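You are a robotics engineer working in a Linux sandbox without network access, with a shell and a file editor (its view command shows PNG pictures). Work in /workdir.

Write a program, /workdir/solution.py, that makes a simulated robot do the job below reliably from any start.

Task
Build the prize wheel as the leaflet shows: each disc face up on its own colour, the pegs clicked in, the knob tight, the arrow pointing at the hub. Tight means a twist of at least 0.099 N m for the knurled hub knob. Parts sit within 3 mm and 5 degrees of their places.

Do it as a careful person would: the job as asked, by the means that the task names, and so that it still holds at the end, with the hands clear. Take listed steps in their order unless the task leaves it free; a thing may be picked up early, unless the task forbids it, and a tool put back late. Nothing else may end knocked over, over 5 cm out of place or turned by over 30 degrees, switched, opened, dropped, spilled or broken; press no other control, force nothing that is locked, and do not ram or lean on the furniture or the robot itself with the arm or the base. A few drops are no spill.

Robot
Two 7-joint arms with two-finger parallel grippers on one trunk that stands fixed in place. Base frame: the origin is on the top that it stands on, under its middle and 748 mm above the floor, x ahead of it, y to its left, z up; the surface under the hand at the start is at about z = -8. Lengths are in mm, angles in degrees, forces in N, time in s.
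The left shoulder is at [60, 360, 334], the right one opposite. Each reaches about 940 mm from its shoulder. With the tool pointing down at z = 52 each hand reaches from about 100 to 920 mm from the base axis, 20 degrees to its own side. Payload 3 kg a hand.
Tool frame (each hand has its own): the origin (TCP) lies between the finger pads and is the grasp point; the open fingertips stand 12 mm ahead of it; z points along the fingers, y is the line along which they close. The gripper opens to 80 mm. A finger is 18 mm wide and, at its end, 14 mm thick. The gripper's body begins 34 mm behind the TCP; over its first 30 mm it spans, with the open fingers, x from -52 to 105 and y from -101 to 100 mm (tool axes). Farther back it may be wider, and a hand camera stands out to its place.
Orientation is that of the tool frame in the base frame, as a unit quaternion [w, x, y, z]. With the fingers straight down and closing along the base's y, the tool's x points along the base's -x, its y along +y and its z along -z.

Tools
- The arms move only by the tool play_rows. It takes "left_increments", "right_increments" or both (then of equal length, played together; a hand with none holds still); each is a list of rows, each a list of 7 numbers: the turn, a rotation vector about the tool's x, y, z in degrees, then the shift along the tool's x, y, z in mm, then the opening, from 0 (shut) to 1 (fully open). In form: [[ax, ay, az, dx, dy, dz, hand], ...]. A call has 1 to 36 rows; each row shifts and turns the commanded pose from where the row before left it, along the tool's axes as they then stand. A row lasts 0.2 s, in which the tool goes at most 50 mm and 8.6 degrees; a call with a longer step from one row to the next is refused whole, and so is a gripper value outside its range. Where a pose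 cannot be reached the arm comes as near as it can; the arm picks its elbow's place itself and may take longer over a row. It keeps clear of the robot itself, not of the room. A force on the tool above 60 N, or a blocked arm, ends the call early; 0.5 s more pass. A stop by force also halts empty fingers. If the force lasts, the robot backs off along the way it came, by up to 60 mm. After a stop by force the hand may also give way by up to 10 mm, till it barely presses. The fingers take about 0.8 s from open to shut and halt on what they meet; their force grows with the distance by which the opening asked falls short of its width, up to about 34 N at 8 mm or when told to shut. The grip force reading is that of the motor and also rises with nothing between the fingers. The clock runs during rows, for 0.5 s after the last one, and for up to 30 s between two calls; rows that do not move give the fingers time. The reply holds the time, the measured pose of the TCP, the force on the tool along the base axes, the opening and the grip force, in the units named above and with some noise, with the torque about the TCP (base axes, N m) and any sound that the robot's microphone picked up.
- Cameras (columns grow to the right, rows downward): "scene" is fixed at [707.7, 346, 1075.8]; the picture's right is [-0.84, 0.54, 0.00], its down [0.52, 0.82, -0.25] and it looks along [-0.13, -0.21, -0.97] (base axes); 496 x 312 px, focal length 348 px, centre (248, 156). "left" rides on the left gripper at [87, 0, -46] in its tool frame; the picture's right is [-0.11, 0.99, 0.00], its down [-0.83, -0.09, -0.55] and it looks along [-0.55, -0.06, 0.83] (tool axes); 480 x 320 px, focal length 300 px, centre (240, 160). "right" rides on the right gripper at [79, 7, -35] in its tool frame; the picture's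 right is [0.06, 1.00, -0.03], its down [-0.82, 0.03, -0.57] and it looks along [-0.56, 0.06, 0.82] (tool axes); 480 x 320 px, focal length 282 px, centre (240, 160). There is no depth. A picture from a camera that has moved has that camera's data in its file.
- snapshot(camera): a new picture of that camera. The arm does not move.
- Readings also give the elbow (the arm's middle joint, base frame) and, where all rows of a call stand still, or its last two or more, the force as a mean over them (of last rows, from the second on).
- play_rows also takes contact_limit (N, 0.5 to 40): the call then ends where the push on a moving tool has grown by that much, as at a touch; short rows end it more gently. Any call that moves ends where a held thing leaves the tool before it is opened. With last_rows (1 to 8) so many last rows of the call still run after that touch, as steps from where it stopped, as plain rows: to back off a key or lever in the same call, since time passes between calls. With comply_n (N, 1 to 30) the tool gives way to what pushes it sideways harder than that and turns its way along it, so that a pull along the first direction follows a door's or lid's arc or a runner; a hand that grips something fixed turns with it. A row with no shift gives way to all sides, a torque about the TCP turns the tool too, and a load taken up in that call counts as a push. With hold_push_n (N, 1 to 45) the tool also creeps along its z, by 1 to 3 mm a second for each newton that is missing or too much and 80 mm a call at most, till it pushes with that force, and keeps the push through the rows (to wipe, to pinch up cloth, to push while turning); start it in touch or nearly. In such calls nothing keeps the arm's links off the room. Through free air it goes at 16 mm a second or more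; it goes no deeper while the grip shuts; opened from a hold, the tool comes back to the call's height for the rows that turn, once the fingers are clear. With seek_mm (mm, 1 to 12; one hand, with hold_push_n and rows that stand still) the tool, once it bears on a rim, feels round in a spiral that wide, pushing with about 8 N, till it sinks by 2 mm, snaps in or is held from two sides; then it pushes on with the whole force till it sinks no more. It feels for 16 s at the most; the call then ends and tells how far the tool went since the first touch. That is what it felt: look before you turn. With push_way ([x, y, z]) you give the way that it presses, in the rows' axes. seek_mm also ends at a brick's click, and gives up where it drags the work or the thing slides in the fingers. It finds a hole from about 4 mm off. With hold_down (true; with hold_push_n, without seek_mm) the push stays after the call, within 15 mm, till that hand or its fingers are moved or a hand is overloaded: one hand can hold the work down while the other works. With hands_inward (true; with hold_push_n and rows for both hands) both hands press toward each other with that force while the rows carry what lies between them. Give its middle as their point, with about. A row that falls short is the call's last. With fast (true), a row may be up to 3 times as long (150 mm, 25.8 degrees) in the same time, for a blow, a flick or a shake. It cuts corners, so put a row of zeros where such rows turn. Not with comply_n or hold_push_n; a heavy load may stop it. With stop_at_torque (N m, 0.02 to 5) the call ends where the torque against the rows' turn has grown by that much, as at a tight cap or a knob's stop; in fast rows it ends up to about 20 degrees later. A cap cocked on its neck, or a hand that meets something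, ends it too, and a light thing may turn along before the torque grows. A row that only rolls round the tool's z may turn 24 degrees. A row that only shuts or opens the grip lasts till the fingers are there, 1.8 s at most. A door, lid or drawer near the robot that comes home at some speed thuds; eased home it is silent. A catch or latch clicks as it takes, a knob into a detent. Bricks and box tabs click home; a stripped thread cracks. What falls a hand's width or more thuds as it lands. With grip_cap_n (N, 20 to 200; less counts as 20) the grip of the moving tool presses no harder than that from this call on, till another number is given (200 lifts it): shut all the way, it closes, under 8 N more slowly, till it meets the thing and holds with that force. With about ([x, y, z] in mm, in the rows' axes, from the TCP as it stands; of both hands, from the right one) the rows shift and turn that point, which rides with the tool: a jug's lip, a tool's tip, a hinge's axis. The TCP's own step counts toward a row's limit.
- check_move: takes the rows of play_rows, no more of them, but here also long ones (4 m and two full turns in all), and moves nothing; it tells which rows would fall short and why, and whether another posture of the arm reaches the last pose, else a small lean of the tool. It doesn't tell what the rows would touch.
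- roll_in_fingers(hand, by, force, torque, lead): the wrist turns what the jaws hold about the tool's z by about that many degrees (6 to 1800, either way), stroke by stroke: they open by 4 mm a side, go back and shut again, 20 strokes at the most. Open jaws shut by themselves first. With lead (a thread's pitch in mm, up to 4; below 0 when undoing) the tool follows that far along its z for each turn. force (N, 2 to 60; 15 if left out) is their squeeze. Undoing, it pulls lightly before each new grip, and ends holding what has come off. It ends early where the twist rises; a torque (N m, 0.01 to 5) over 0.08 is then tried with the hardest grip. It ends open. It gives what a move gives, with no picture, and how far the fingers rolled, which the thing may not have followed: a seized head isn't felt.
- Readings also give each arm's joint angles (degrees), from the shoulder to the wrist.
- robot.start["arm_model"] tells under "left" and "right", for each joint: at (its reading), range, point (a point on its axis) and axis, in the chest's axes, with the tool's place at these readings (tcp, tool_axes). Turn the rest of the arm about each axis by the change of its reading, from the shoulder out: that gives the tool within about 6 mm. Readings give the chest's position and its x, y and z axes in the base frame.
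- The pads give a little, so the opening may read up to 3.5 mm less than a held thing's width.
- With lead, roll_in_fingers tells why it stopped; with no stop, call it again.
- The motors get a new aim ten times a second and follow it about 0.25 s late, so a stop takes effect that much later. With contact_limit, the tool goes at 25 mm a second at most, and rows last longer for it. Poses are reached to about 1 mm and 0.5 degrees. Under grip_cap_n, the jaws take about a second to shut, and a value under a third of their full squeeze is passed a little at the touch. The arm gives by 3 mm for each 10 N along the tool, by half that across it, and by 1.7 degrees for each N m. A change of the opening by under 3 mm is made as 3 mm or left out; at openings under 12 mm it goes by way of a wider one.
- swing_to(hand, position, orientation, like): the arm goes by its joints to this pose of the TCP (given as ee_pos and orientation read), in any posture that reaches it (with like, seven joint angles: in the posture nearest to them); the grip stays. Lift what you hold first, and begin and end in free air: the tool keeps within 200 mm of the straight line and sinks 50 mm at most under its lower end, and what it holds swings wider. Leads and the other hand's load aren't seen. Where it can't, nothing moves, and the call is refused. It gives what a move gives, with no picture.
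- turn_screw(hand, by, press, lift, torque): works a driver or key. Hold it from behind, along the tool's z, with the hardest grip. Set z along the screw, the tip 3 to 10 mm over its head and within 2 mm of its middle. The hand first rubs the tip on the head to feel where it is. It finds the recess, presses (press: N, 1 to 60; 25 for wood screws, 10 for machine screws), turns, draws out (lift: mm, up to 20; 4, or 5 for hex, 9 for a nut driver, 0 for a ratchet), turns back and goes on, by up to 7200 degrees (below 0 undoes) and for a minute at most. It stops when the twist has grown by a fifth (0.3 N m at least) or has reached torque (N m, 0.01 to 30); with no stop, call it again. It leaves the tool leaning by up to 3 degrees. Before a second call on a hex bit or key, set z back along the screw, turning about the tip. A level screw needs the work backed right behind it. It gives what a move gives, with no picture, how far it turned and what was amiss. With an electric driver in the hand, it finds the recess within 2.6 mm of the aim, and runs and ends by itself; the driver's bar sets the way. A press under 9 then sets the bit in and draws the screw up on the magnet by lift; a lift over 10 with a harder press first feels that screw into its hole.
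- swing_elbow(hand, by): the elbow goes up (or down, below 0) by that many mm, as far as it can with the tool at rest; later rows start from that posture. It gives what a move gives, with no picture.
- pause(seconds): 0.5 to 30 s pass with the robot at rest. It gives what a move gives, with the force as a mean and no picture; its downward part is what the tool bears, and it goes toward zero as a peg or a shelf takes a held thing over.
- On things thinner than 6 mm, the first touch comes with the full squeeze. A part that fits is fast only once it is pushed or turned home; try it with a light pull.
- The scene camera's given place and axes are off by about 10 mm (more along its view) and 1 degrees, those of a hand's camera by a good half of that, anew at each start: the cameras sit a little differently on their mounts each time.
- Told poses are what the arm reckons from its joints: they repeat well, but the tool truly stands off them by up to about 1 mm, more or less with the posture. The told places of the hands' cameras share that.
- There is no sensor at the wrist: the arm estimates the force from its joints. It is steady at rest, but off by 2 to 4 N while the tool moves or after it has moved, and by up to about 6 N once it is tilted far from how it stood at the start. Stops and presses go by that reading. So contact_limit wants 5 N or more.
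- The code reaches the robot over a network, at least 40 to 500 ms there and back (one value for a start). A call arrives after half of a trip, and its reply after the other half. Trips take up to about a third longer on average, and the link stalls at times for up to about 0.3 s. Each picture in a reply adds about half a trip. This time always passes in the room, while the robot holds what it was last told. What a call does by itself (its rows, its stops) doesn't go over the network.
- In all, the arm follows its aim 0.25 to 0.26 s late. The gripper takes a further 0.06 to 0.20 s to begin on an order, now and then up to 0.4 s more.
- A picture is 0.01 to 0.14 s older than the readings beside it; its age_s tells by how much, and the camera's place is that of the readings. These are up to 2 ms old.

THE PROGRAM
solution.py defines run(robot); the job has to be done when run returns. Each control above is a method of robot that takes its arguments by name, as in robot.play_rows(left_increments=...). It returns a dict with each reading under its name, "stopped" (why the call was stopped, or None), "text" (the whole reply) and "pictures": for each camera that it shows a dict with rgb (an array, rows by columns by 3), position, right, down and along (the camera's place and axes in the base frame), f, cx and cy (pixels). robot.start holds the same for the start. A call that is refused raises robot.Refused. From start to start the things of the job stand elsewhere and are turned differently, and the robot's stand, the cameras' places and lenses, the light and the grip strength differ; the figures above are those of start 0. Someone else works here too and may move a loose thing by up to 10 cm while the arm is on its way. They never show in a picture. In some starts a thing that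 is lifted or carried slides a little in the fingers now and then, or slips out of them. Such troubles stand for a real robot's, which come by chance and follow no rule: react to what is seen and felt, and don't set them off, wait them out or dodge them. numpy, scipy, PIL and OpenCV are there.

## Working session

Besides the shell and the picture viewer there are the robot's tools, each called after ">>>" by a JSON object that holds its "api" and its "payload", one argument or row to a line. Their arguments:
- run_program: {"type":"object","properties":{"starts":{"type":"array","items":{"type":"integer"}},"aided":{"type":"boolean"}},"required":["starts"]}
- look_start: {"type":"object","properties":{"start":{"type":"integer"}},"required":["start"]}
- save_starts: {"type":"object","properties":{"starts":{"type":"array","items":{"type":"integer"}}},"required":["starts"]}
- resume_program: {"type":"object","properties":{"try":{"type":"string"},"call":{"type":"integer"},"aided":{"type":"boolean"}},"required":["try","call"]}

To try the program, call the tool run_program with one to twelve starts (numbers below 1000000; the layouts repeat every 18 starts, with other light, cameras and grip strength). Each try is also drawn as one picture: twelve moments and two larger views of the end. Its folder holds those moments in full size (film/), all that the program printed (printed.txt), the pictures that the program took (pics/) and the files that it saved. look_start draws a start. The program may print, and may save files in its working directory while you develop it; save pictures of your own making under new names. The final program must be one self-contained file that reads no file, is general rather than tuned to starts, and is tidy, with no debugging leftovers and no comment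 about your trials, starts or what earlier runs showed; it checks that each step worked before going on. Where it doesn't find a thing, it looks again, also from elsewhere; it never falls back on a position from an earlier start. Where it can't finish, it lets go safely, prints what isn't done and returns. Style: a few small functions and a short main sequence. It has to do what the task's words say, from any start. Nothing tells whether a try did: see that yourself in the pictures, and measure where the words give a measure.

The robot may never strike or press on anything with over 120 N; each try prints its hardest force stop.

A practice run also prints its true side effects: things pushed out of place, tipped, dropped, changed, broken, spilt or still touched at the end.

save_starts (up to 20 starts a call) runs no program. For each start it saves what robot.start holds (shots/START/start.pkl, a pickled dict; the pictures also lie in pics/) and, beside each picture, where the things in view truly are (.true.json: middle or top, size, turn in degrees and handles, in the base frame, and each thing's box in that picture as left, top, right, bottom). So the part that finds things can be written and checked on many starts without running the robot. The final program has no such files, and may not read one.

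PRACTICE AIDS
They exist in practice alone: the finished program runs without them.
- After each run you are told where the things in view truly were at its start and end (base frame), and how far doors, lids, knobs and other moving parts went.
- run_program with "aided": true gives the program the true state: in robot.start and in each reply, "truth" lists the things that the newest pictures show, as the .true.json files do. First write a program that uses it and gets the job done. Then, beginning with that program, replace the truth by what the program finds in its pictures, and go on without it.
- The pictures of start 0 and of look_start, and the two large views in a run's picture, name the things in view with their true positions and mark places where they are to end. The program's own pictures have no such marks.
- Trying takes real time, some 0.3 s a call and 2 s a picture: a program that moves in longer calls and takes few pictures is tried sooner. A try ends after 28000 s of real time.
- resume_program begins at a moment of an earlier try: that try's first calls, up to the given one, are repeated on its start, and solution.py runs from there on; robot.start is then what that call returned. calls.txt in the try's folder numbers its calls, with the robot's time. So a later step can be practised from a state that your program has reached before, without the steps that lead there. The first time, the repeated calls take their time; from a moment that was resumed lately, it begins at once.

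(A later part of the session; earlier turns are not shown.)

```bash
cd /workdir && cat src/e_hand.py src/f_bench.py
```

```text
# ---------------------------------------------------------------- the hands

STILL = np.zeros(6)
FINGERTIP = 12
FINGER = np.array([(x, share * np.interp(z, (-22, -6), (25, 14)), z) for x in np.linspace(-9, 9, 5)
                   for share in np.linspace(0, 1, 4) for z in (-34, -22, -14, -6, 2, 7, FINGERTIP)])


def raised(pose, by, up=Z):
    return shift(by * up) @ pose


def difference(pose, other):
    """How far apart two poses are, a degree counting as two millimetres."""
    return np.linalg.norm((pose - other)[:3] * [81, 81, 81, 1])


def box(low, high, gap):
    return np.array(list(itertools.product(*(np.linspace(a, b, int((b - a) / gap) + 2) for a, b in zip(low, high)))))


def rows_through(poses, stride, spin):
    rows = []
    for start, end in zip(poses, poses[1:]):
        angles, offset = turn_of(inverse(start) @ end), (end - start)[:3, 3]
        count = int(np.ceil(max(np.linalg.norm(offset) / stride, np.linalg.norm(angles) / spin) - 1e-4))
        rows += [np.r_[angles, offset @ (start @ turn(angles * k / count))[:3, :3]] / count for k in range(count)]
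    return rows


class Hand:
    """An arm with its gripper and camera. held is the thing in its fingers, in the tool's frame."""

    def __init__(self, robot, side):
        self.robot, self.side, self.sign = robot, side, 1 if side == "left" else -1
        self.opening, self.held, self.heard, self.lens = 80, None, "", Lens()
        self.read(robot.start)
        self.mount = inverse(self.pose) @ camera_pose(robot.start["pictures"][side])
        self.joints = Joints(robot.start["arm_model"][side], shift(robot.start["chest position"]))

    def read(self, reply):
        self.pose = shift(reply[self.side + "_ee_pos"])
        self.pose[:3, :3] = Rotation.from_quat(np.roll(reply[self.side + "_orientation"], -1)).as_matrix()
        self.angles, self.force = np.array(reply[self.side + "_joint angles"]), np.array(reply[self.side + "_ft_force"])
        self.width = reply[self.side + "_gripper_width"]

    def call(self, control, **arguments):
        try:
            reply = getattr(self.robot, control)(**arguments)
        except self.robot.Refused as refusal:
            raise Mishap(str(refusal)) from None
        self.read(reply)
        self.heard += reply.get("heard") or ""
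        return reply

    def play(self, rows=(), **options):
        rows = rows or [STILL]
        for first in range(0, len(rows), 36):
            increments = [[*map(float, row), self.opening / 80] for row in rows[first:first + 36]]
            reply = self.call("play_rows", **{self.side + "_increments": increments}, **options)
            if self.held and (self.width < 3 or "left the tool" in (reply["stopped"] or "")):
                lost, self.held = self.held, None
                raise Mishap(f"the {lost.part.name} slipped out of the fingers")
            if reply["stopped"]:
                break
        return reply

    @property
    def span(self):
        return self.width if self.held else self.opening

    def load(self):
        return [self.held.at(self.held.part.skin)] if self.held else []

    def fingers(self, width):
        return [(FINGER + Y * width / 2) * [1, sign, 1] for sign in (1, -1)]

    def body(self):
        camera = (self.mount @ self.lens.error)[:3, 3]
        return np.vstack([box((-21, -101, -90), (21, 101, -34), 22), box((-52, -17, -80), (-20, 17, -44), 20),
                          box(camera - (11, 25, 35), camera + (25, 25, -2), 20), box((-50, -50, -280), (50, 50, -110), 60)])

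    def posture(self, goal):
        """The joint angles in which the arm best reaches the goal, or None."""
        seeds = [(-20 * self.sign, 10, 0, 120, 0, 50, wrist) for wrist in (-140, 40)]
        found = [angles for angles in (self.joints.solve(goal, seed) for seed in seeds) if angles is not None]
        return min(found, key=self.joints.strain, default=None)

    def unwind(self, height):
        """Rise to the height and bring the elbow back up."""
        pose = raised(self.pose, max(0, height - self.pose[2, 3]))
        angles = self.posture(pose)
        if angles is not None:
            self.move(pose, stride=50)
            with contextlib.suppress(Mishap):
                self.call("swing_to", hand=self.side, position=pose[:3, 3].tolist(), like=angles.tolist(),
                          orientation=np.roll(Rotation.from_matrix(pose[:3, :3]).as_quat(), 1).tolist())

    def path(self, goal):
        """Poses on the straight line to the goal that turn the way in which the joints can follow."""
        angles = self.posture(goal)
        expect(angles is not None, "a place is out of reach")
        count = int(max(np.linalg.norm((goal - self.pose)[:3, 3]) / 55, abs(angles - self.angles).max() / 15))
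        poses = []
        for share in np.linspace(0, 1, count + 2)[1:-1]:
            poses.append(self.joints.forward(self.angles + share * (angles - self.angles))[0])
            poses[-1][:3, 3] = (self.pose + share * (goal - self.pose))[:3, 3]
        return [self.pose, *poses, goal]

    def fly(self, path, heights):
        """Rise, follow the path no lower than the heights, and come down to its end."""
        above = [raised(pose, max(0, height - pose[2, 3])) for pose, height in zip(path, ndimage.maximum_filter1d(heights, 3))]
        legs = [path[0], above[0]], above, [above[-1], path[-1]]
        reply = self.play([row for leg in legs for row in rows_through(leg, 65, 22) + [STILL]] + [STILL], fast=True)
        expect(difference(self.pose, path[-1]) < 20, reply["stopped"] or "the arm fell short")

    def move(self, *poses, stride=25):
        self.play(rows_through([self.pose, *poses], stride, 8))

    def close_in(self, goal, up=Z):
        """Come down to the goal in short steps, each making up for most of what the last one missed."""
        self.move(raised(goal, 10.5, up), raised(goal, 8, up))
        for gap in 4, 0:
            miss = (goal - self.pose)[:3, 3] + gap * up
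            aim = shift(.7 * miss + .3 * (miss @ up) * up) @ self.pose
            self.move(raised(aim, 2.5, up), aim)

    def short_of(self, goal, up=Z):
        return (self.pose - goal)[:3, 3] @ up

    def feel_to(self, goal, up=Z):
        """Go straight down as far as the goal, or until something is touched."""
        self.play(rows_through([self.pose, raised(self.pose, -self.short_of(goal, up), up)], 2.5, 3), contact_limit=6)

    def press(self, force, **options):
        """Push down, then take the push off again."""
        self.play([STILL] * 7, hold_push_n=force, push_way=(-self.pose[2, :3]).tolist(), **options)
        for _ in range(5):
            if self.force[2] > 7:
                self.move(raised(self.pose, .3 * (self.force[2] - 2)))

    def open(self, width):
        self.opening, self.held = float(min(width, 80)), None
        self.play()

    def grip(self, thing):
        self.open(0)
        expect(self.width > 4, f"the fingers shut without the {thing.part.name}")
        self.held = thing.after(inverse(self.pose))
        self.held.pose[1, 3] = 0

    def snap(self):
        """A view past the fingers and what they hold, and the same view of the held thing in the tool's frame."""
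        picture = self.robot.snapshot(camera=self.side)["pictures"][self.side]
        fingers = self.fingers(self.width)
        return (View(picture, camera_pose(picture), self.lens, [moved(self.pose, cloud) for cloud in fingers + self.load()]),
                View(picture, self.mount, self.lens, fingers))

    def viewpoint(self, target, distance, yaw, slant, roll):
        """The tool's pose in which its camera looks at the target."""
        camera = shift(target) @ turn(Z * yaw) @ turn(-Y * slant) @ shift(0, 0, distance) @ DOWN @ turn((90 + roll) * Z)
        return camera @ inverse(self.mount @ self.lens.error)


# ---------------------------------------------------------------- the bench

FLAT, FREE = (3, 3, 0, 0, 0, 8), (3, 3, 3, 10, 10, 8)
FRONT_RIGHT = (630, -330), (610, -180), (630, -40)
BACK_RIGHT = (420, -330), (440, -170), (450, 0)
FRONT_LEFT = (640, 180), (600, 310), (640, 450)
BACK_LEFT = (430, 220), (370, 350), (420, 470)


def leaflet_gaps(points):
    """The leaflet leans just in front of the trunk; how far the points are above its room, and how far beside it."""
    return points[:, 2] - np.interp(points[:, 0], (170, 330), (260, -30)), abs(points[:, 1] - 45) - 250


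def tipped(thing, angle, direction):
    return thing.after(shift(thing.middle) @ turn(at_height(polar(angle, direction), 0)) @ shift(-thing.middle))


class Bench:
    """The hands and what is known of the things: fixtures by their names, and the parts that still lie about."""

    def __init__(self, robot):
        self.hands = self.left, self.right = Hand(robot, "left"), Hand(robot, "right")
        self.size, self.table = 1, 0
        self.fixed, self.loose, self.filled, self.twisted = {}, [], {KNOB: [], DISC: [], PEG: []}, False
        self.busy, self.doubt, self.hues = self.right, None, None
        self.chosen, self.failed, self.fell = [], [], set()

    def other(self, hand):
        return self.left if hand is self.right else self.right

    def hand_at(self, place):
        return self.left if place[1] > 60 and self.hues is not None else self.right

    def things(self):
        return [*self.fixed.values(), *self.loose]

    def gaps(self, points):
        """How far each point is from the nearest thing."""
        gaps = np.minimum(points[:, 2] - self.table, np.maximum(*leaflet_gaps(points)))
        for thing in self.things():
            near = np.linalg.norm(points - thing.place, axis=1) < thing.part.radius + 30
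            if near.any():
                gaps[near] = np.minimum(gaps[near], thing.distance(points[near]))
        return gaps

    def crowding(self, hand, pose, span):
        """By how many millimetres the hand would lack room."""
        fingers, body = (self.gaps(moved(pose, cloud)) for cloud in (np.vstack(hand.fingers(span)), hand.body()))
        return max(0, 2 - fingers.min()) + max(0, 6 - body.min()) + np.exp(-abs(fingers) / 5).mean() + np.exp(-abs(body) / 20).max()

    def choose(self, hand, poses, costs=0, spans=None):
        """The index of the pose that is in easy reach, has room, takes little turning and hasn't failed before."""
        costs = costs + np.array([(difference(pose, hand.pose) + difference(pose, shift(pose[:3, 3]) @ DOWN)) / 2500
                                  + sum(np.exp(-difference(pose, other) / 25) for other in self.failed) for pose in poses])
        best, lowest = None, np.inf
        for index in np.argsort(costs):
            pose, cost = poses[index], costs[index]
            if cost < lowest:
                cost += self.crowding(hand, pose, spans[index] if spans else hand.span)
            for height in 0, 60:
                if cost < lowest:
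                    cost += hand.joints.strain(hand.posture(raised(pose, height))) / 2
            if cost < lowest:
                best, lowest = index, cost - .05
        expect(best is not None, "a place is out of reach")
        self.chosen.append(poses[best])
        return best

    def headroom(self, points):
        """How far the points stand above everything that is near them."""
        above, beside = leaflet_gaps(points)
        tops = np.maximum(self.table + 35, (points[:, 2] - above) * (beside < 0))
        for thing in self.things() + [piece for base in self.things() for piece in base.load]:
            for prism in thing.part.prisms:
                near = prism.outline.distance(thing.local(at_height(points[:, :2], thing.place[2]))[:, :2]) < 35
                near &= np.linalg.norm((points - thing.place)[:, :2], axis=1) < thing.part.radius + 35
                tops[near] = np.maximum(tops[near], thing.at(prism.skin())[:, 2].max())
        return (points[:, 2] - tops).min()

    def travel(self, hand, goal, alone=True):
        other = self.other(hand)
        if alone and other.sign * (other.pose - goal)[1, 3] < 380:
            self.park(other)
        if abs(hand.angles[2]) > 30 and goal[2, 3] > self.table + 160:
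            hand.unwind(self.table + 200)
        path = hand.path(goal)
        cloud = np.vstack([*hand.fingers(hand.span), hand.body(), *hand.load()])
        self.busy = hand
        hand.fly(path, [pose[2, 3] + 12 - self.headroom(moved(pose, cloud)) for pose in path])

    def park(self, hand):
        pose = shift(480, hand.sign * 470 + 60, 240) @ DOWN
        if difference(hand.pose, pose) > 20:
            self.travel(hand, pose, alone=False)

    def look(self, hand, target, distance, slant, yaw=0):
        """A view of the target, from as near to the given direction as the hand can get."""
        changes = np.array(list(itertools.product((0, 50, 100), range(-180, 180, 20), range(-80, 81, 40))))
        poses = [hand.viewpoint(target, distance + farther, yaw + aside, slant, roll) for farther, aside, roll in changes]
        self.travel(hand, poses[self.choose(hand, poses, abs(changes) @ [.03, .03, .004])])
        return hand.snap()[0]

    def look_round(self, hand, target, distance=185):
        return [self.look(hand, target, distance, 38, yaw) for yaw in (-55, 55)]

    def bases(self):
        return [thing for thing in self.things() if thing.part in (STAND, WHEEL)]

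    def levels(self, xy):
        return [np.r_[xy, self.table + height * self.size] for height in (0, 12.2)]

    def guesses(self, part, xy, reach):
        """How the part may rest near this spot; only one that fell may be on the stand or the wheel, or be a lying post."""
        if part not in self.fell:
            return [guess for guess in resting(part, self.size, self.levels(xy)) if part is PEG or not guess.lying]
        tops = [np.r_[xy, base.place[2]] for base in self.bases() if base.distance(np.r_[xy, base.place[2]]) <= reach + 1]
        return resting(part, self.size, self.levels(xy) + tops)

    def scan(self, spots, parts):
        """Look down on the spots and note the parts round them; gives the views."""
        views = [self.look(self.hand_at(spot), (*spot, self.table), 275, 5) for spot in spots]
        low, high = np.min(spots, 0) - 90, np.max(spots, 0) + 90
        grid = list(itertools.product(*(np.linspace(a, b, int((b - a) / 88) + 2) for a, b in zip(low, high))))
        for part in parts:
            self.loose = [thing for thing in self.loose
                          if thing.part is not part or (thing.place[:2] < low).any() or (thing.place[:2] > high).any()]
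            guesses = [guess for xy in grid for guess in self.guesses(part, xy, 45)]
            for score, thing in hunt(guesses, views, 45, 4.5 if part in (WHEEL, ARROW) else 2.5, FLAT, 40):
                known = self.bases() + [other for other in self.loose if other.part is part]
                column = thing.middle + np.outer(range(0, 50, 5), Z)
                if score > .75 * part.sure and all(other.distance(column).min() > 1 for other in known):
                    self.loose.append(replace(thing, hue=disc_hue(thing, views), score=score))
        return views

    def find_board(self, name, views, guesses, reach):
        for _, guess in search(guesses, views, reach, 4)[:1]:
            self.fixed[name] = fit(guess, views, (3, 3, 0, 0, 0, 2))

    def inspect(self, guess, views):
        """How the part truly lies, level or leaning, or None if it isn't there."""
        for _, level in hunt(self.guesses(guess.part, guess.middle[:2], 0), views, 20, 2, FLAT, 6)[:1]:
            starts = [level] + [tipped(level, 20, direction) for direction in range(0, 360, 45)]
            thing = max((fit(start, views, FREE) for start in starts), key=lambda thing: support(thing, views))
            if (support(thing, views) < 1.1 * support(level, views)
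                    or abs(thing.tilt - level.tilt) < 5 and abs(thing.place[2] - level.place[2]) < 2.5):
                thing = level
            if certainty(thing, views) > thing.part.sure:
                return replace(thing, hue=disc_hue(thing, views), score=guess.score,
                               face_down=thing.part is DISC and emblem(thing, views) < EMBLEM)
        return None

    def find(self, part, count=1):
        """Look until so many of the part are known; gives one of them, seen closely, and those views."""
        here = np.clip(self.busy.pose[:2, 3] if self.doubt is None else self.doubt, (400, -400), (660, 500))
        zones = sorted((FRONT_RIGHT, BACK_RIGHT, FRONT_LEFT, BACK_LEFT), key=lambda zone: -np.linalg.norm(zone[1] - here))
        if self.doubt is not None:
            self.scan(here + polar(45, np.array([0, 120, 240])), [part])
            self.doubt = None
        while True:
            known = [thing for thing in self.loose if thing.part is part]
            if len(known) < count and zones:
                self.scan(zones.pop(), [part])
                continue
            expect(known, f"no {part.name} is to be seen")
            guess = max(known, key=lambda thing: thing.score)
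            views = self.look_round(self.hand_at(guess.place), guess.middle, 240 if part is WHEEL else 185)
            self.loose.remove(guess)
            thing = self.inspect(guess, views)
            if thing:
                return thing, views
```

```bash
cd /workdir && cat src/g_skills.py src/h_steps.py
```

```text
# ---------------------------------------------------------------- taking and placing

def lying_grip(rod, along, yaw):
    """The tool's pose over a lying peg or post; with no yaw, its head points away from the hand's camera."""
    axis = rod.pose[:3, 2]
    side = unit(np.cross(Z, axis))
    pose = shift(rod.middle)
    pose[:3, :3] = np.c_[axis, side, np.cross(axis, side)]
    return pose @ shift(along, 0, 7.8) @ turn(Z * yaw) @ DOWN


def grips_on(thing):
    """The ways to take the thing, each as the tool's pose, the opening and a cost."""
    width = thing.size * thing.part.width
    if not thing.lying:
        return [(thing.frame(grip), width + room, 3 * grip[2, 2] - room / 12) for grip in thing.part.grips for room in (14, 6)]
    ready = [(lying_grip(thing, -6.5, 0), width + room, 1 - room / 10) for room in (10, 4)]
    across = [(lying_grip(thing, along, yaw), width + 5, 1.4) for along in range(-9, 16, 3) for yaw in (0, 180)]
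    askew = [(lying_grip(thing, 0, yaw) @ shift(aside * X), abs(polar(thing.size, yaw)) @ [12, 32] + 6, 2.1 + abs(aside) / 20)
             for yaw in range(0, 360, 10) for aside in range(-8, 9, 4)]
    return ready + across + askew * (thing.part is PEG)


def best_grip(bench, hand, thing):
    poses, openings, costs = zip(*grips_on(thing))
    index = bench.choose(hand, poses, np.array(costs), openings)
    return poses[index], openings[index]


def pick(bench, thing, views):
    """Pick the thing up; gives the hand that holds it."""
    hand = bench.busy
    grip, hand.opening = best_grip(bench, hand, thing)
    up = Z if thing.lying else thing.pose[:3, 2]
    depth = (thing.at(thing.part.skin) @ up).max() - (moved(grip, FINGER) @ up).min() + 3
    bench.loose.append(thing)
    bench.travel(hand, raised(grip, depth + 35, up))
    bench.loose.remove(thing)
    view = hand.snap()[0]
    seen = fit(thing, views + [view, view], FLAT if thing.part.rests[1:] else FLAT[:2])
    expect(support(seen, [view]) > .5 * support(thing, views), f"the {thing.part.name} is no longer where it was")
    grip = seen.pose @ inverse(thing.pose) @ grip
    hand.close_in(raised(grip, depth, up), up)
    hand.feel_to(grip, up)
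    expect(hand.short_of(grip, up) < 3, f"the fingers met something beside the {thing.part.name}")
    hand.grip(seen)
    hand.move(raised(hand.pose, 24, up), stride=8)
    return hand


def holder(bench):
    return next((hand for hand in bench.hands if hand.held), None)


def let_go(hand, rise=30):
    hand.open(hand.width + 9)
    hand.move(raised(hand.pose, rise))


def leave(bench, hand):
    """Let go of the held thing where it is, to take it anew."""
    bench.loose.append(replace(hand.held.after(hand.pose), score=1))
    let_go(hand)


def lay_down(bench, hand):
    """Set the held thing on the nearest free and level spot, turned so that it is easily taken again."""
    held = hand.held
    radii = np.arange(10, held.part.radius + 25, 12)
    patch = at_height(np.vstack([polar(radius, np.arange(0, 360, 20)) for radius in radii]), 0)
    spots = [spot for xy in itertools.product(range(420, 641, 20), range(-360, 461, 20)) for spot in bench.levels(xy)]
    spot = min(spots, key=lambda spot: np.linalg.norm(spot - hand.pose[:3, 3]) / 300
               + np.sum(bench.gaps(spot + patch + 4 * Z) < 3) + np.sum(bench.gaps(spot + patch - 4 * Z) > 0))
    resting_grip = shift(0, 0, hand.load()[0][:, 2].max()) @ DOWN if held.lying else inverse(held.frame(inverse(held.part.rests[0])))
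    poses = [shift(spot) @ pose @ resting_grip for pose in spun(15)]
    goal = poses[bench.choose(hand, poses, [3 * ((pose @ held.pose)[0, 2] < -.05) for pose in poses])]
    bench.travel(hand, raised(goal, 12))
    hand.feel_to(raised(goal, -15))
    leave(bench, hand)


def hand_over(bench, giver, tilt, spot, reach):
    """The giver tilts the thing's top toward the other hand, which takes it from there, so far from its middle."""
    taker, sign, held = bench.other(giver), giver.sign, giver.held
    offers = [shift(spot[0], spot[1] * sign, bench.table + spot[2] + more) @ turn(-tilt * sign * X) @ turn(-90 * sign * Z) @ DOWN
              for more in (0, 25, 55)]
    bench.travel(giver, offers[bench.choose(giver, offers, np.arange(3))], alone=False)
    meeting = giver.pose @ shift(held.middle) @ turn(2 * tilt * Y) @ turn(-90 * sign * Z) @ shift(-reach * Z)
    up, taker.opening = -meeting[:3, 2], giver.width + 15
    bench.travel(taker, raised(meeting, 65, up), alone=False)
    taker.close_in(raised(meeting, np.ptp(held.part.skin[:, 2]) / 2 - reach + 17, up), up)
    taker.feel_to(meeting, up)
    taker.grip(replace(held, pose=taker.pose @ shift(0, 0, reach + taker.short_of(meeting, up)) @ DOWN
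                       @ shift(-held.size * held.part.middle), face_down=False))
    giver.open(giver.width + 15)
    taker.move(raised(taker.pose, 65, up))
    giver.move(giver.pose @ shift(-30 * Z))
    return taker


def take(bench, part, count=1):
    """Gives the hand that holds one of the part, the right way up and from above."""
    for _ in range(4):
        hand = holder(bench) or pick(bench, *bench.find(part, count))
        held = hand.held
        if held.tilt > 150:
            return hand_over(bench, hand, 90, (520, 130, 220), 10) if held.face_down else hand
        if held.lying and held.pose[0, 2] < -.99 and held.middle[0] < -4:
            return hand_over(bench, hand, 45, (500, 300, 115), 17 * bench.size)
        lay_down(bench, hand)
    raise Mishap(f"the {part.name} cannot be taken from above")


def hover(bench, hand, base, seats, height, costs=0):
    """Carry the held thing over its seat on the base and look at both; gives the tool's pose in which it would sit."""
    goals = [base.frame(seat) @ inverse(hand.held.pose) for seat in seats]
    index = bench.choose(hand, goals, costs)
    bench.travel(hand, raised(goals[index], height))
    view, own = hand.snap()
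    if base.part is not SPINDLE:
        hand.held = fit(hand.held, [own], (1, 1, 0))
        base = fit(base, [view], (2, 2, 0, 0, 0, 2))
        expect(support(base, [view]) > .6 * base.part.sure, f"the {base.part.name} is no longer where it was")
    return base.frame(seats[index]) @ inverse(hand.held.pose)


def lower(hand, goal, entry):
    """Come down on the goal from above its entry; gives by how much the tool stops above it."""
    hand.close_in(raised(goal, entry + 3))
    hand.feel_to(raised(goal, -3))
    return hand.short_of(goal)


def seat(hand, goal, entry, play):
    """Lower the held thing into its seat, feeling for it where it lands on the rim, and let go."""
    lower(hand, goal, entry)
    for reach in 2, 4:
        if hand.short_of(goal) > play:
            hand.press(10, seek_mm=reach)
    expect(hand.short_of(goal) < play, f"the {hand.held.part.name} did not go home")
    let_go(hand, 35)


def sits(thing, views):
    """Whether the views show the thing where it ought to be."""
    seen = fit(thing, views, (2, 2, 2))
    return np.linalg.norm(seen.place - thing.place) < 3 and certainty(seen, views) > .8 * thing.part.sure


# ---------------------------------------------------------------- getting to know the bench

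def best(found, part):
    expect(found and found[0][0] > part.sure, f"the {part.name} is not to be seen")
    return found[0][1]


def circle_wheel(bench, hand, target):
    ways = (300, 35, -70), (165, 25, -10), (215, 10, 60), (205, 42, 140)
    return [bench.look(hand, target, distance, slant, yaw - 40 * (hand is bench.left)) for distance, slant, yaw in ways]


def measure_wheel(bench):
    """The wheel tells the kit's size, the table's height and how the right camera sits."""
    hand = bench.right
    view = bench.look(hand, (500, -240, 0), 400, 0)
    places = [place for xy in itertools.product((430, 530), (-300, -200))
              for place in along_sight(view, np.r_[xy, 5.], range(-48, 49, 16))]
    wheel = best(hunt(resting(WHEEL, 1, places), [view], 70, 5, (9, 9, 9, 0, 0, 3)), WHEEL)
    views = [view] + circle_wheel(bench, hand, (*wheel.place[:2], 25))
    wheel = calibrate(wheel, views, 20, 5)
    bench.size, bench.table = wheel.size, wheel.place[2] - 20.2 * wheel.size
    bench.loose.append(wheel)
    views += bench.scan(FRONT_RIGHT, (BEARING, KNOB, POST))
    guesses = [Thing(BOARD, shift(wheel.place[:2], bench.table) @ turn(Z * yaw) @ shift(45 * bench.size * X), bench.size)
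               for yaw in range(-25, 26)]
    bench.find_board("right board", views, guesses, 4)


def find_stand(bench, hand):
    """Find the stand, its spindle and its socket for the post."""
    view = bench.look(hand, (500, 60, bench.table), 400, 0)
    stand = best(hunt(resting(STAND, bench.size, [(480, 60, bench.table)]), [view], 180, 5, (5, 5, 0, 0, 0, 3)), STAND)
    corners = [fit(stand.fitting(MORTISE, pose @ shift(CORNER, 0) @ turn(225 * Z)), [view], (1, 1, 0)) for pose in spun(90)]
    index = np.argmax([certainty(corner, [view]) for corner in corners])
    stand.pose = stand.pose @ spun(90)[index]
    bench.fixed.update(stand=stand, spindle=stand.fitting(SPINDLE, np.eye(4)), mortise=corners[index])


def view_fixture(bench, hand, name):
    """Look closely at the spindle or the post's socket; gives the views."""
    for _ in range(2):
        if name in bench.fixed:
            views = bench.look_round(hand, bench.fixed[name].at([0, 0, 35]), 200)
            for _, guess in search([bench.fixed[name]], views, 30, 1.5)[:1]:
                seen = fit(guess, views, FLAT if guess.part is MORTISE else FLAT[:2])
                if support(seen, views) > seen.part.sure:
                    bench.fixed[name] = seen
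                    return views
        find_stand(bench, hand)
    raise Mishap(f"the {name} is not to be seen")


def survey_left(bench):
    """Learn how the left camera sits, and find what lies on its side."""
    wheel = bench.fixed["wheel"]
    views = circle_wheel(bench, bench.left, wheel.at([0, 0, 10]))
    bench.fixed["wheel"] = wheel = calibrate(wheel, views, 0, 0)
    bench.hues = field_hues(wheel, views)
    views = bench.scan(BACK_LEFT, (DISC, ARROW)) + bench.scan(FRONT_LEFT[::-1], (DISC, ARROW, PEG))
    guesses = [Thing(BOARD, shift(540, 350, bench.table) @ pose, bench.size) for pose in spun(2) if pose[0, 0] > .9]
    bench.find_board("left board", views, guesses, 120)
    board = bench.fixed["left board"]
    board.load = tuple(board.fitting(HOLDER, shift(x, y, 12)) for x in (65, 115) for y in (-90, -40, 10))


def view_wheel(bench, hand):
    """Find the mounted wheel anew, as it turns freely; gives the views."""
    wheel = bench.fixed["wheel"]
    views = [bench.look(hand, wheel.at([0, 0, 5]), 260, 24, yaw) for yaw in (-60, 60)]
    for reach in 6, 110:
        guesses = [wheel.after(wheel.pose @ turn(Z * yaw) @ inverse(wheel.pose)) for yaw in range(-30, 30, 3)]
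        for _, guess in search(guesses, views, reach, 3)[:1]:
            seen = fit(guess, views, FLAT)
            if support(seen, views) > WHEEL.sure:
                bench.fixed["wheel"] = seen
                return views
    raise Mishap("the wheel is not to be seen on its stand")


def still_there(thing, views):
    return emblem(thing, views) > EMBLEM if thing.part is DISC else support(fit(thing, views, (1, 1, 1)), views) > thing.part.sure


def take_stock(bench, hand):
    """Note which discs and pegs sit on the wheel."""
    views = view_wheel(bench, hand)
    wheel = bench.fixed["wheel"]
    hues = field_hues(wheel, views)
    wheel.pose = wheel.pose @ spun(60)[np.argmin([np.nansum(abs(wrapped(np.roll(hues, -k) - bench.hues))) for k in range(6)])]
    for part, seats in SEATS.items():
        bench.filled[part] = [k for k in bench.filled[part] if still_there(wheel.fitting(part, seats[k]), views)]
    wheel.load = tuple(wheel.fitting(part, SEATS[part][k]) for part in SEATS for k in bench.filled[part])


# ---------------------------------------------------------------- the leaflet's steps

SEATS = {KNOB: [shift(0, 0, 28.7)], DISC: [shift(xy, 0) for xy in RINGS],
         PEG: [turn(Z * bearing_of(xy)) @ shift(94, 0, 17.4) for xy in SOCKETS]}


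def bearing_is_on(bench):
    if not bench.things():
        measure_wheel(bench)
    views = view_fixture(bench, bench.right, "spindle")
    return sits(bench.fixed["spindle"].fitting(BEARING, shift(0, 0, 1.2)), views)


def mount_bearing(bench):
    hand = take(bench, BEARING)
    seat(hand, hover(bench, hand, bench.fixed["spindle"], spun(15), 80), 57 * bench.size, 22)


def wheel_is_on(bench):
    return "wheel" in bench.fixed and view_wheel(bench, bench.right)


def mount_wheel(bench):
    hand = take(bench, WHEEL)
    seats = [shift(0, 0, 21.3) @ pose for pose in spun(15)]
    goal = hover(bench, hand, bench.fixed["spindle"], seats, 65)
    wheel = hand.held.after(goal)
    seat(hand, goal, 45 * bench.size, 15)
    bench.fixed["wheel"] = wheel


def knob_is_tight(bench):
    if bench.twisted:
        view_wheel(bench, bench.right)
        survey_left(bench)
    return bench.twisted


def screw_knob(bench):
    hand = take(bench, KNOB)
    spindle = bench.fixed["wheel"].fitting(SPINDLE, shift(0, 0, -21.3))
    goal = hover(bench, hand, spindle, [shift(0, 0, 50) @ pose for pose in spun(15)], 25)
    lower(hand, goal, 10)
    hand.held = None
    for _ in range(5):
        bench.twisted = "twist" in (hand.call("roll_in_fingers", hand=hand.side, by=1800, lead=1.25, torque=.16)["stopped"] or "")
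        if bench.twisted:
            break
    let_go(hand)
    expect(bench.twisted, "the knob does not get tight")
    wheel = bench.fixed["wheel"]
    bench.filled[KNOB] = [0]
    wheel.load = wheel.fitting(KNOB, SEATS[KNOB][0]),


def discs_are_in(bench):
    take_stock(bench, bench.left)
    return len(bench.filled[DISC]) == 6


def place_disc(bench):
    empty = [k for k in range(6) if k not in bench.filled[DISC]]
    hand = take(bench, DISC, len(empty))
    hues = np.array([thing.hue for thing in [hand.held] + bench.loose if thing.part is DISC])
    _, fields = linear_sum_assignment(wrapped(hues[:len(empty), None] - bench.hues[empty]) ** 2)
    seats = [SEATS[DISC][empty[fields[0]]] @ pose for pose in spun(15)]
    if lower(hand, hover(bench, hand, bench.fixed["wheel"], seats, 25), 4) > 1.8:
        return leave(bench, hand)
    let_go(hand)
    bench.filled[DISC].append(empty[fields[0]])


def pegs_are_in(bench):
    take_stock(bench, bench.busy)
    return len(bench.filled[PEG]) == 6


def place_peg(bench):
    hand = take(bench, PEG)
    wheel = bench.fixed["wheel"]
    socket = min(set(range(6)) - set(bench.filled[PEG]), key=lambda k: wheel.frame(SEATS[PEG][k])[1, 3])
    goal = hover(bench, hand, wheel, [SEATS[PEG][socket] @ pose for pose in spun(15)], 24)
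    hand.heard = ""
    for offset in (0, 0), (1.5, 0), (-1.5, 0), (0, 1.3), (0, -1.3), (-3, 0), (3, 0):
        lower(hand, goal @ shift(offset, 0), 10)
        hand.press(45)
        if "snap" in hand.heard:
            break
    expect("snap" in hand.heard, "the peg did not click in")
    let_go(hand)
    bench.filled[PEG].append(socket)


def post_stands(bench):
    views = view_fixture(bench, bench.right, "mortise")
    post = bench.fixed["mortise"].fitting(POST, shift(0, 0, .5))
    if sits(post, views):
        bench.fixed["post"] = post
    return "post" in bench.fixed


def set_post(bench):
    hand = take(bench, POST)
    seat(hand, hover(bench, hand, bench.fixed["mortise"], [shift(0, 0, .5) @ pose for pose in spun(90)], 45), 12, 5)


def arrow_points(bench):
    views = bench.look_round(bench.left, bench.fixed["post"].at([0, 0, 60]))
    bench.fixed["post"] = fit(bench.fixed["post"], views, (1, 1, 0))
    return sits(bench.fixed["post"].fitting(ARROW, shift(0, 0, 60)), views)


def fit_arrow(bench):
    hand = take(bench, ARROW)
    seat(hand, hover(bench, hand, bench.fixed["post"], [shift(0, 0, 60)], 40), 14, 5)


STEPS = [(BEARING, bearing_is_on, mount_bearing), (WHEEL, wheel_is_on, mount_wheel), (KNOB, knob_is_tight, screw_knob),
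         (DISC, discs_are_in, place_disc), (PEG, pegs_are_in, place_peg), (POST, post_stands, set_post),
         (ARROW, arrow_points, fit_arrow)]


def recover(bench, part):
    """After a mishap: draw back, and remember where to look for the part and what not to try again."""
    bench.failed += bench.chosen
    if not holder(bench):
        bench.doubt = bench.busy.pose[:2, 3]
        bench.fell.add(part)
    with contextlib.suppress(Mishap):
        bench.busy.move(bench.busy.pose @ shift(-30 * Z))


def carry_out(bench, part, is_done, work):
    mishaps = 0
    for _ in range(25):
        bench.chosen = []
        try:
            if is_done(bench):
                return True
            work(bench)
            bench.failed, mishaps = [], 0
        except Mishap as mishap:
            print("Mishap:", mishap)
            recover(bench, part)
            mishaps += 1
            if mishaps > 4:
                break
    return False


def run(robot):
    bench = Bench(robot)
    for index, step in enumerate(STEPS):
        if not carry_out(bench, *step):
            print("Not done:", ", ".join(part.name for part, _, _ in STEPS[index:]))
            break
    for hand in bench.hands:
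        with contextlib.suppress(Mishap):
            if hand.held:
                lay_down(bench, hand)
            bench.park(hand)
```

```bash
cd /workdir && cat dev.py && cat fake.py && cat smoke.sh lg.sh key.sh ed.py on.py && ls runs | tail -20
```

```text
# ================================================================ DEV ONLY
import pickle, sys, time, base64, zlib, traceback
np.set_printoptions(suppress=True, precision=1, linewidth=200)
PARTS = {p.name: p for p in list(globals().values()) if isinstance(p, Part)}
D = dict(n=0, calls=0, t=0, log=[], truth=[], bench=None, events=[])
def pack(t): return t and (t.part.name, t.pose.tolist(), float(t.size), [pack(x) for x in t.load], float(t.hue), float(t.score))
def unpack(t): return t and Thing(PARTS[t[0]], np.array(t[1]), t[2], tuple(unpack(x) for x in t[3]), t[4], t[5])
def state(b):
    plain = {k: (v.tolist() if isinstance(v, (np.ndarray, np.generic)) else v) for k, v in vars(b).items() if k not in ('hands', 'left', 'right', 'fixed', 'loose', 'filled', 'busy', 'chosen', 'failed', 'fell')}
    return dict(plain=plain, fixed={k: pack(v) for k, v in b.fixed.items()}, loose=[pack(t) for t in b.loose], filled={p.name: v for p, v in b.filled.items()},
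                busy=b.busy.side, hands=[(float(h.opening), pack(h.held), h.lens.error.tolist(), h.mount.tolist(), h.pose.tolist(), h.angles.tolist(), h.width) for h in b.hands], step=D.get('step'), call=D['calls'])
def restore(b, s):
    for k, v in s['plain'].items(): setattr(b, k, np.array(v) if isinstance(v, list) else v)
    b.fixed = {k: unpack(v) for k, v in s['fixed'].items()}; b.loose = [unpack(t) for t in s['loose']]
    b.filled = {PARTS[k]: v for k, v in s['filled'].items()}; b.busy = getattr(b, s['busy'])
    for h, x in zip(b.hands, s['hands']): h.opening, h.held, h.lens.error, h.mount = x[0], unpack(x[1]), np.array(x[2]), np.array(x[3])
def log(*a):
    with open('log.txt', 'a') as f: print(f"{D['calls']:4d} {D['t']:6.1f}", *a, file=f)
def stack():
    return [f.name for f in traceback.extract_stack() if f.name in NAMES]
NAMES = {k for k, v in list(globals().items()) + list(vars(Bench).items()) + list(vars(Hand).items()) if callable(v)} - {'run', 'carry_out', 'call', 'play', 'snap', 'stack', 'log'}
TRUE = {'bearing': ('bearing', 6), 'knob': ('knob', 8.5), 'post': ('pointer post', 37), 'peg': ('peg', 0), 'disc': ('disc', 7.5), 'wheel': ('six', 10), 'arrow': ('arrow', 6), 'stand': ('stand', 19.5), 'spindle': ('stand', 19.5)}
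def vs(t):
    if t is None: return 'None'
    out = f'{t.part.name} {t.place} tilt {t.tilt:.0f}'
    if t.part.name in TRUE:
        n, z = TRUE[t.part.name]; c = t.at([9.5 * (n == 'arrow'), 0, z])
        T = [x for x in D['truth'] if n in x['name']]
        if T:
            x = min(T, key=lambda x: np.linalg.norm(c - x['centre'])); out += f" ERR {c - x['centre']} true tilt {x['tilt']} {x['name'][:6]}"
    return out
class Spy:
    def __init__(s, robot): s.robot, s.start, s.Refused = robot, robot.start, robot.Refused
    def __getattr__(s, name):
        def f(**k):
            D['calls'] += 1
            r = getattr(s.robot, name)(**k)
            if name == 'snapshot':
                D['truth'] = r.get('truth') or []; b = D['bench']; p = r['pictures'][k['camera']]; tag = '.'.join(stack())
                D['n'] += 1
                pickle.dump(dict(picture={k: v for k, v in p.items() if k != 'rgb'}, side=k['camera'], truth=D['truth'], state=state(b), tag=tag), open(f"v{D['n']:03d}.pkl", 'wb'))
                cv2.imwrite(f"v{D['n']:03d}.png", p['rgb'][..., ::-1]); log('PIC', D['n'], k['camera'], tag)
                return r
            D['t'] = r.get('time', D['t']); side = k.get('hand') or ('left' if 'left_increments' in k else 'right')
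            extra = {a: v for a, v in r.items() if not a.startswith(('left', 'right', 'stopped in', 'stops so', 'chest', 'text', 'time', 'truth', 'pictures')) and v}
            log('  ', side[0], '.'.join(stack()[-2:]), len(k.get(side + '_increments', '')), r[side + '_ee_pos'], 'F', r[side + '_ft_force'], 'w', r[side + '_gripper_width'], 'q', np.round(r[side + '_joint angles']).astype(int)[[2, 3, 4, 5, 6]], {a[:8]: str(v).split('hand): ')[-1][:70].replace('the force on the tool changed by as much as was asked; the commanded p', 'TOUCH') for a, v in extra.items()} or '')
            return r
        return f
def watch(owner, name, show):
    old = owner[name] if isinstance(owner, dict) else getattr(owner, name)
    def wrapper(*a, **k):
        r = old(*a, **k)
        try: log(name.upper(), show(r, *a, **k))
        except Exception as e: log(name.upper(), 'LOGFAIL', repr(e))
        return r
    owner.__setitem__(name, wrapper) if isinstance(owner, dict) else setattr(owner, name, wrapper)
G = globals()
watch(Bench, 'inspect', lambda r, b, g, v: f'guess {g.place} {g.score:.2f} -> {vs(r)} ' + (f'c {certainty(r, v):.2f}' if r else ''))
watch(Bench, 'scan', lambda r, b, s, parts, *a: ''.join(f'\n        {t.score:.2f} hue {t.hue:.0f} {vs(t)}' for t in b.loose if t.part in parts and t.score > t.part.sure))
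watch(Bench, 'travel', lambda r, b, h, g, **k: f'miss {difference(h.pose, g):.1f}')
watch(G, 'best_grip', lambda r, b, h, t: f'{r[0][:3, 3]} x {r[0][:3, 0]} open {r[1]:.0f} crowd {b.crowding(h, *r):.1f} z {r[0][:3, 2]}')
watch(G, 'pick', lambda r, *a: f'held {r.held.place} {turn_of(r.held.pose)}')
watch(G, 'hover', lambda r, b, h, *a, **k: f'goal {r[:3, 3]} x {r[:3, 0]} crowd {b.crowding(h, r, h.span):.1f} held {h.held.place} {vs(h.held.after(h.pose))}')
watch(G, 'lower', lambda r, h, g, e: f'{r:.1f} off {(h.pose - g)[:2, 3]}')
watch(G, 'measure_wheel', lambda r, b: f"size {b.size:.3f} table {b.table:.1f} {b.right.lens.error[:3, 3]} {vs(b.loose[0])}")
watch(G, 'view_fixture', lambda r, b, h, n: vs(b.fixed[n]) + str([(x['size'], x['foot_top_z']) for x in D['truth'] if 'stand' in x['name']]))
watch(G, 'view_wheel', lambda r, b, h: vs(b.fixed['wheel']) + f" yaw {bearing_of(b.fixed['wheel'].pose[:2, 0]):.1f} sup {support(b.fixed['wheel'], r):.2f}")
watch(G, 'take_stock', lambda r, b, h: {p.name: v for p, v in b.filled.items()})
_init, _carry, _run, _print = Bench.__init__, carry_out, run, print
def print(*a, **k):
    if 'file' not in k: log('PRINT', *a)
    _print(*a, **k)
def init(b, robot):
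    _init(b, robot); D['bench'] = b
    if RESUME: restore(b, RESUME)
Bench.__init__ = init
def carry_out(b, part, is_done, work):
    D['step'] = [s[2] for s in STEPS].index(work)
    if RESUME and D['step'] < RESUME['step'] or D['step'] in SKIP: return True
    def done(b):
        pickle.dump(state(b), open(f"s{D['calls']:04d}.pkl", 'wb')); log('=====', is_done.__name__)
        if D['t'] > LIMIT: raise SystemError('time limit')
        return is_done(b)
    return _carry(b, part, done, work)
def run(robot):
    spy = Spy(robot)
    if RESUME:
        D['calls'] = RESUME['call'] + 1
        fake = dict(position=[0, 0, 0], right=X, down=Y, along=Z)
        spy.start = dict(robot.pause(seconds=.5), arm_model=ARM, pictures=dict(left=fake, right=fake))
    try: _run(spy)
    except Exception: print(traceback.format_exc()[-500:])
    print('end', D['t'], 'calls', D['calls'], 'pics', D['n'])
# crude offline world for smoke tests: ./py fake.py layout [slip=part:n] [flip=1]
import pickle,glob,os,time,sys
import on
LAY=int(sys.argv[1]); OPT=dict(x.split('=') for x in sys.argv[2:]); T=on.starts()[LAY]; TB=on.TABLE[LAY%18]
st=on.START; src=open('solution.py').read(); d=f'/tmp/dry{LAY}'; os.system(f'rm -rf {d}; mkdir {d}'); os.chdir(d)
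exec(compile(src,'/workdir/solution.py','exec'))
get=lambda n:[t for t in T if n in t['name']]
s=get('stand')[0]['size'][0]/240; W=[]; COL=dict(red=(190,30,25),orange=(225,105,30),yellow=(220,175,30),green=(30,120,55),blue=(45,70,150),purple=(100,50,130))
def add(part,xy,z,yaw,col,pre=np.eye(4)):
    t=Thing(part,shift(xy[0],xy[1],z)@turn(Z*yaw)@pre,s); t.col=col; W.append(t); return t
x=get('stand')[0]; stand=add(STAND,x['centre'],TB+18*s,x['yaw'],(50,48,42)); mort=stand.fitting(MORTISE,shift(CORNER,0)@turn(225*Z)); mort.col=(190,140,50); W.append(mort)
x=get('six-col')[0]; wheel=add(WHEEL,x['centre'],TB+20.2*s,x['yaw'],(170,120,60)); add(BOARD,(x['centre'][0]+45,x['centre'][1]),TB,0,(205,150,85)); add(BOARD,(545,350),TB,0,(205,150,85))
c=np.array(x['centre'][:2]); add(BEARING,c+(170,70),TB+12.2*s,0,(215,195,160)); add(KNOB,c+(175,-10),TB+12.2*s,0,(170,115,20)); add(POST,c+(165,-75),TB+12.2*s,20,(160,110,55))
lev=lambda xy:TB+12.2*s*(abs(xy[0]-545)<160*s and abs(xy[1]-350)<120*s)
for x in get('disc'): add(DISC,x['centre'],lev(x['centre']),0,COL[x['name'].split()[0]],shift(0,0,14.5*s)@DOWN if 'flip' in OPT and 'blue' in x['name'] else np.eye(4))
for i in range(6): add(PEG,(585+50*(i%3),285+100*(i//3)),TB+12.2*s+(17.3 if i<4 else 6)*s,70*i,(215,195,160),turn(90*Y*(i>3)))
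x=get('arrow')[0]; add(ARROW,x['centre'],lev(x['centre']),x['yaw'],(200,35,25))
up=stand.fitting(Part('x',[Prism(Circle(6),13,48),Prism(Circle(3.7),48,57)]),np.eye(4)); up.col=(170,165,150); W.append(up)
def render(C,p):
    im=np.zeros((640,960,3),np.uint8); im[:]=(150,150,110); eye=C[:3,3]; Ci=inverse(C)
    def poly(P,col):
        q=moved(Ci,P)
        if q[:,2].max()<5: return
        if q[:,2].min()<5:
            o=[]
            for a,b in zip(q,np.roll(q,-1,0)):
                if a[2]>=5:o.append(a)
                if (a[2]>=5)!=(b[2]>=5): o.append(a+(b-a)*(5-a[2])/(b[2]-a[2]))
            q=np.array(o)
        cv2.fillPoly(im,[(((q[:,:2]/q[:,2:]*p['f']+[p['cx'],p['cy']])*2-.5)*8).astype(np.int32)],[int(c) for c in col],cv2.LINE_8,3)
    rim=lambda o:o.points if isinstance(o,Polygon) else o.rim(max(1,o.radius/6))[0]
    for t in sorted(W,key=lambda t:(t.part is not BOARD,t.part is not STAND,t.at(t.part.skin)[:,2].min())):
        e=t.local(eye); prisms=sorted(t.part.prisms,key=lambda q:q.top*(1 if e[2]>0 else -1))
        for k,q in enumerate(prisms):
            col=np.array(t.col,float); xy=rim(q.outline)
            if t.part is WHEEL and k: col=np.array((35,30,25) if q.top>20 else (190,140,50) if q.top>5 else (235,220,200),float)
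            if t.part is STAND and k: col=np.array((170,165,150.))
            for a,b in zip(xy,np.roll(xy,-1,0)):
                n=unit(np.array([b[1]-a[1],a[0]-b[0]]))
                if n@(e[:2]-a)>0 and q.top-q.foot>.1: poly(t.at([(*a,q.foot),(*b,q.foot),(*b,q.top),(*a,q.top)]),col*(.78+.12*n[0]))
            z=q.top if e[2]>q.top else q.foot
            if q.foot<e[2]<q.top: continue
            if q.hole and t.part is WHEEL: h=rim(q.hole); poly(t.at(at_height(np.vstack([xy,xy[:1],h[:1],h[::-1]]),z)),col)
            else:
                poly(t.at(at_height(xy,z)),col)
                if q.hole: poly(t.at(at_height(rim(q.hole),z)),col*.4)
            if t.part is WHEEL and not k:
                for i,cc in enumerate(COL.values()): poly(t.at(at_height(np.vstack([(0,0),polar(104,60*i+np.arange(-30,31,5))]),0)),cc)
            if t.part is DISC and z: poly(t.at(at_height(Circle(10).rim(6)[0],z)),(240,225,200))
    im=cv2.resize(im,(480,320),interpolation=cv2.INTER_AREA); return np.clip(im+np.random.randn(*im.shape)*2,0,255).astype(np.uint8)
class R:
    start=st; Refused=KeyError
    def __init__(s): s.h={k:Hand(s,k) for k in('left','right')}; s.t=0; s.own={}; s.slip=OPT.get('slip','').split(',')
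    def reply(s,side,**k):
        h=s.h[side]; return dict({side+'_ee_pos':h.pose[:3,3].round(1),side+'_orientation':np.roll(Rotation.from_matrix(h.pose[:3,:3]).as_quat(),1),side+'_joint angles':h.angles,side+'_ft_force':[0,0,0],side+'_gripper_width':h.width,'stopped':None,'time':s.t},**k)
    def floor(s,t):
        if t.part in (BEARING,WHEEL,KNOB) and np.linalg.norm((t.place-stand.place)[:2])<4: return stand.place[2]+t.size*{BEARING:1.2,WHEEL:13.3,KNOB:50}[t.part]
        if t.part is ARROW and np.linalg.norm((t.place-mort.place)[:2])<4: return stand.place[2]+60*t.size
        return max([lev(t.middle),TB]+[o.at([0,0,o.part.prisms[0].top])[2] for o in W if o is not t and o.part in (STAND,WHEEL,BOARD) and o.part.prisms[0].outline.distance(o.local(t.middle)[:2])<0])
    def gap(s,t): return t.at(t.part.skin)[:,2].min()-s.floor(t)
    def play_rows(s,**k):
        side='left' if 'left_increments' in k else 'right'; h=s.h[side]; s.t+=.6; m=3 if k.get('fast') else 1
        for r in k[side+'_increments']:
            assert np.linalg.norm(r[:3])<=8.6*m and np.linalg.norm(r[3:6])<=50*m+1e-9 and 0<=r[6]<=1,r
            new=h.pose@shift(r[3:6])@turn(r[:3]); t=s.own.get(side); s.t+=.2
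            if t: t.pose=new@inverse(h.pose)@t.pose
            h.pose=new; q=h.joints.solve(h.pose,h.angles)
            if q is None: log('UNREACHABLE',h.pose[:3,3])
            else: h.angles=q
            if t and r[6]>0:
                del s.own[side]
                if t not in s.own.values(): t.pose=raised(t.pose,-s.gap(t))
            elif t and m>1 and t.part.name in s.slip and s.gap(t)>30 and abs(r[3])+abs(r[4])>20:
                s.slip.remove(t.part.name); del s.own[side]; h.width=0
                if t.part in (POST,PEG): t.pose=shift(t.place)@turn(40*Z)@turn(90*Y)
                t.pose=raised(t.pose,-s.gap(t)); return s.reply(side,stopped='the held thing left the tool')
            elif t and 'contact_limit' in k and s.gap(t)<0:
                g=s.gap(t); t.pose=raised(t.pose,-g); h.pose=raised(h.pose,-g); return s.reply(side,stopped='touch')
            if not t and r[6]==0 and h.width>0:
                for o in W:
                    if o.part.width and o.distance(moved(h.pose,[[0,0,8],[0,5,8],[0,10,8],[5,0,8],[-5,0,8]])).min()<0: s.own[side]=o
            h.width=s.own[side].part.width*s.own[side].size if side in s.own else r[6]*80
        return s.reply(side,heard='snap' if k.get('hold_push_n',0)>40 else None)
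    def roll_in_fingers(s,hand,**k): return s.reply(hand,stopped='the twist rose')
    def pause(s,**k): return dict(s.reply('left'),**s.reply('right'))
    def swing_to(s,hand,position,orientation,like): s.h[hand].angles=np.array(like); s.h[hand].pose[:3,3]=position; return s.reply(hand)
    def snapshot(s,camera):
        h=s.h[camera]; C=h.pose@h.mount; p=st['pictures'][camera]
        return dict(pictures={camera:dict(p,rgb=render(C,p),position=C[:3,3],right=C[:3,0],down=C[:3,1],along=C[:3,2])})
if 'fold' in OPT:
    tb=traceback.format_exc
run(R()); _print('cpu',round(time.process_time()),[(t.part.name[:2],*np.round(t.place-stand.place).astype(int).tolist()) for t in W if t.part.width])
#!/bin/bash
cd /workdir; timeout 570 ./py fake.py $1 > /tmp/a.txt 2>&1 &
timeout 570 ./py fake.py $2 > /tmp/b.txt 2>&1; wait; for f in a b; do uniq -c /tmp/$f.txt | tail -n 14 | cut -c4-400; done
#!/bin/bash
# lg.sh run from to [exclude]
grep -v "${4:-TRAVEL\|close_in\|PIC}" runs/$1/log.txt | awk -v a=$2 -v b=$3 '{if ($1 ~ /^[0-9]+$/) c=$1} c>=a && c<=b' | sed 's/, / /g; s/  */ /g' | cut -c1-${W:-190}
#!/bin/bash
# key.sh run marker [pattern]
sed -n "/$2/,\$p" runs/$1/log.txt | grep "${3:-INSPECT\|BEST\|PRINT\|LOWER\|HOVER\|heard\|PICK}" | sed 's/, / /g; s/  */ /g; s/\[ /[/g; s/ \]/]/g; s/guess \[[^]]*\]//' | cut -c1-${W:-150}
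def sub(f,*pairs):
    s=open(f).read()
    for a,b in zip(pairs[::2],pairs[1::2]):
        assert a in s,(f,a); s=s.replace(a,b)
    open(f,'w').write(s)
def between(f,a,b,new):
    s=open(f).read(); i=s.index(a); j=s.index(b,i+1) if b else len(s); open(f,'w').write(s[:i]+new+s[j:])
# harness for views saved by dev.py
import glob,pickle,time,sys,os
os.environ['OMP_NUM_THREADS']='1'; os.environ['OPENBLAS_NUM_THREADS']='1'
for f in sorted(glob.glob('src/*.py')): exec(compile(open(f).read(),f,'exec'))
from mont import mont
np.set_printoptions(suppress=True,precision=2,linewidth=200)
PARTS={p.name:p for p in list(globals().values()) if isinstance(p,Part)}
def unpack(t): return t and Thing(PARTS[t[0]],np.array(t[1]),t[2],tuple(unpack(x) for x in t[3]),t[4],t[5])
START=pickle.load(open(sorted(glob.glob('shots/*/start.pkl'))[0],'rb'))
class Rb: start=START
def meta(f): return pickle.load(open(f,'rb'))
def shots(pattern,tag=''): return [f for f in sorted(glob.glob(f'runs/{pattern}/v*.pkl')) if tag in meta(f)['tag']]
def nxt(f,k=1): return f[:-7]+'%03d.pkl'%(int(f[-7:-4])+k)
def bench_of(s):
    b=Bench(Rb)
    for k,v in s['plain'].items(): setattr(b,k,np.array(v) if isinstance(v,list) else v)
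    b.fixed={k:unpack(v) for k,v in s['fixed'].items()}; b.loose=[unpack(t) for t in s['loose']]
    b.filled={PARTS[k]:v for k,v in s['filled'].items()}; b.busy=getattr(b,s['busy'])
    for h,x in zip(b.hands,s['hands']): h.opening,h.held,h.lens.error,h.mount,h.pose,h.angles,h.width=x[0],unpack(x[1]),np.array(x[2]),np.array(x[3]),np.array(x[4]),np.array(x[5]),x[6]
    return b
def load(f):
    m=meta(f); b=bench_of(m['state']); h=getattr(b,m['side']); p=dict(m['picture'],rgb=cv2.imread(f[:-3]+'png')[...,::-1])
    class R:
        def snapshot(camera): return dict(pictures={camera:p})
    h.robot=R; v,own=h.snap(); v.own,v.bench,v.hand,v.truth,v.tag,v.name=own,b,h,m['truth'],m['tag'],f.split('/')[1].replace('_start','/')+':'+f[-7:-4]
    return v
def true(v,name,near=None):
    T=[t for t in v.truth if name in t['name']]
    return T if near is None else min(T,key=lambda t:np.linalg.norm(near-t['centre']),default=None)
def draw(things,v,size=320,whole=False,label='',margin=1.4):
    uv=np.vstack([v.outline(t)[1] for t in things]+[np.zeros((0,2))]); W=H=size
    if whole or not len(uv): sc=size/320; c=v.intrinsics[:2,2]; W=size*3//2
    else: c=(uv.min(0)+uv.max(0))/2; sc=size/(np.ptp(uv,axis=0).max()*margin)
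    o=np.array([W,H])/2
    im=cv2.convertScaleAbs(cv2.warpAffine((v.rgb*(.8+.2*v.free[...,None]))[...,::-1].copy(),np.c_[np.eye(2)*sc,o-sc*c],(W,H),flags=cv2.INTER_CUBIC),alpha=1.15)
    for p in np.clip((uv-c)*sc+o,-99,9999): cv2.circle(im,(int(p[0]*16),int(p[1]*16)),12,(255,255,0),-1,cv2.LINE_AA,4)
    for i,l in enumerate((v.name+' '+label).split('\n')):
        cv2.putText(im,l,(2,12+13*i),0,.42,(0,0,0),3,cv2.LINE_AA); cv2.putText(im,l,(2,12+13*i),0,.42,(0,255,255),1,cv2.LINE_AA)
    return im
TABLE=[-8.0,-6.3,-6.2,-3.9,-6.0,-9.2,-2.5,-.7,-5,-7.4,-7.8,-8.1,-3.8,-8.6,-.1,-2.3,-5.8,-.1]
def layout(f): return int(f.split('_start')[1].split('/')[0])%18
def starts():
    import json; out={}
    for f in sorted(glob.glob('shots/*/**/*.true.json',recursive=True),key=lambda f:int(f.split('/')[1])):
        T=json.load(open(f)); T=[v for v in T.values() if isinstance(v,list) and v and isinstance(v[0],dict)]
        d=out.setdefault(int(f.split('/')[1]),{})
        for t in (T[0] if T else []): d[(t['name'],tuple(t.get('centre',())))]=t
    return {k:list(v.values()) for k,v in out.items()}
013_start7
014_start0
015_start0
015_start1
016_start18
016_start19
016_start24
016_start25
017_start18
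017_start19
017_start24
017_start25
018_start18
018_start19
018_start24
018_start27
019_start18
019_start19
019_start24
019_start27
```

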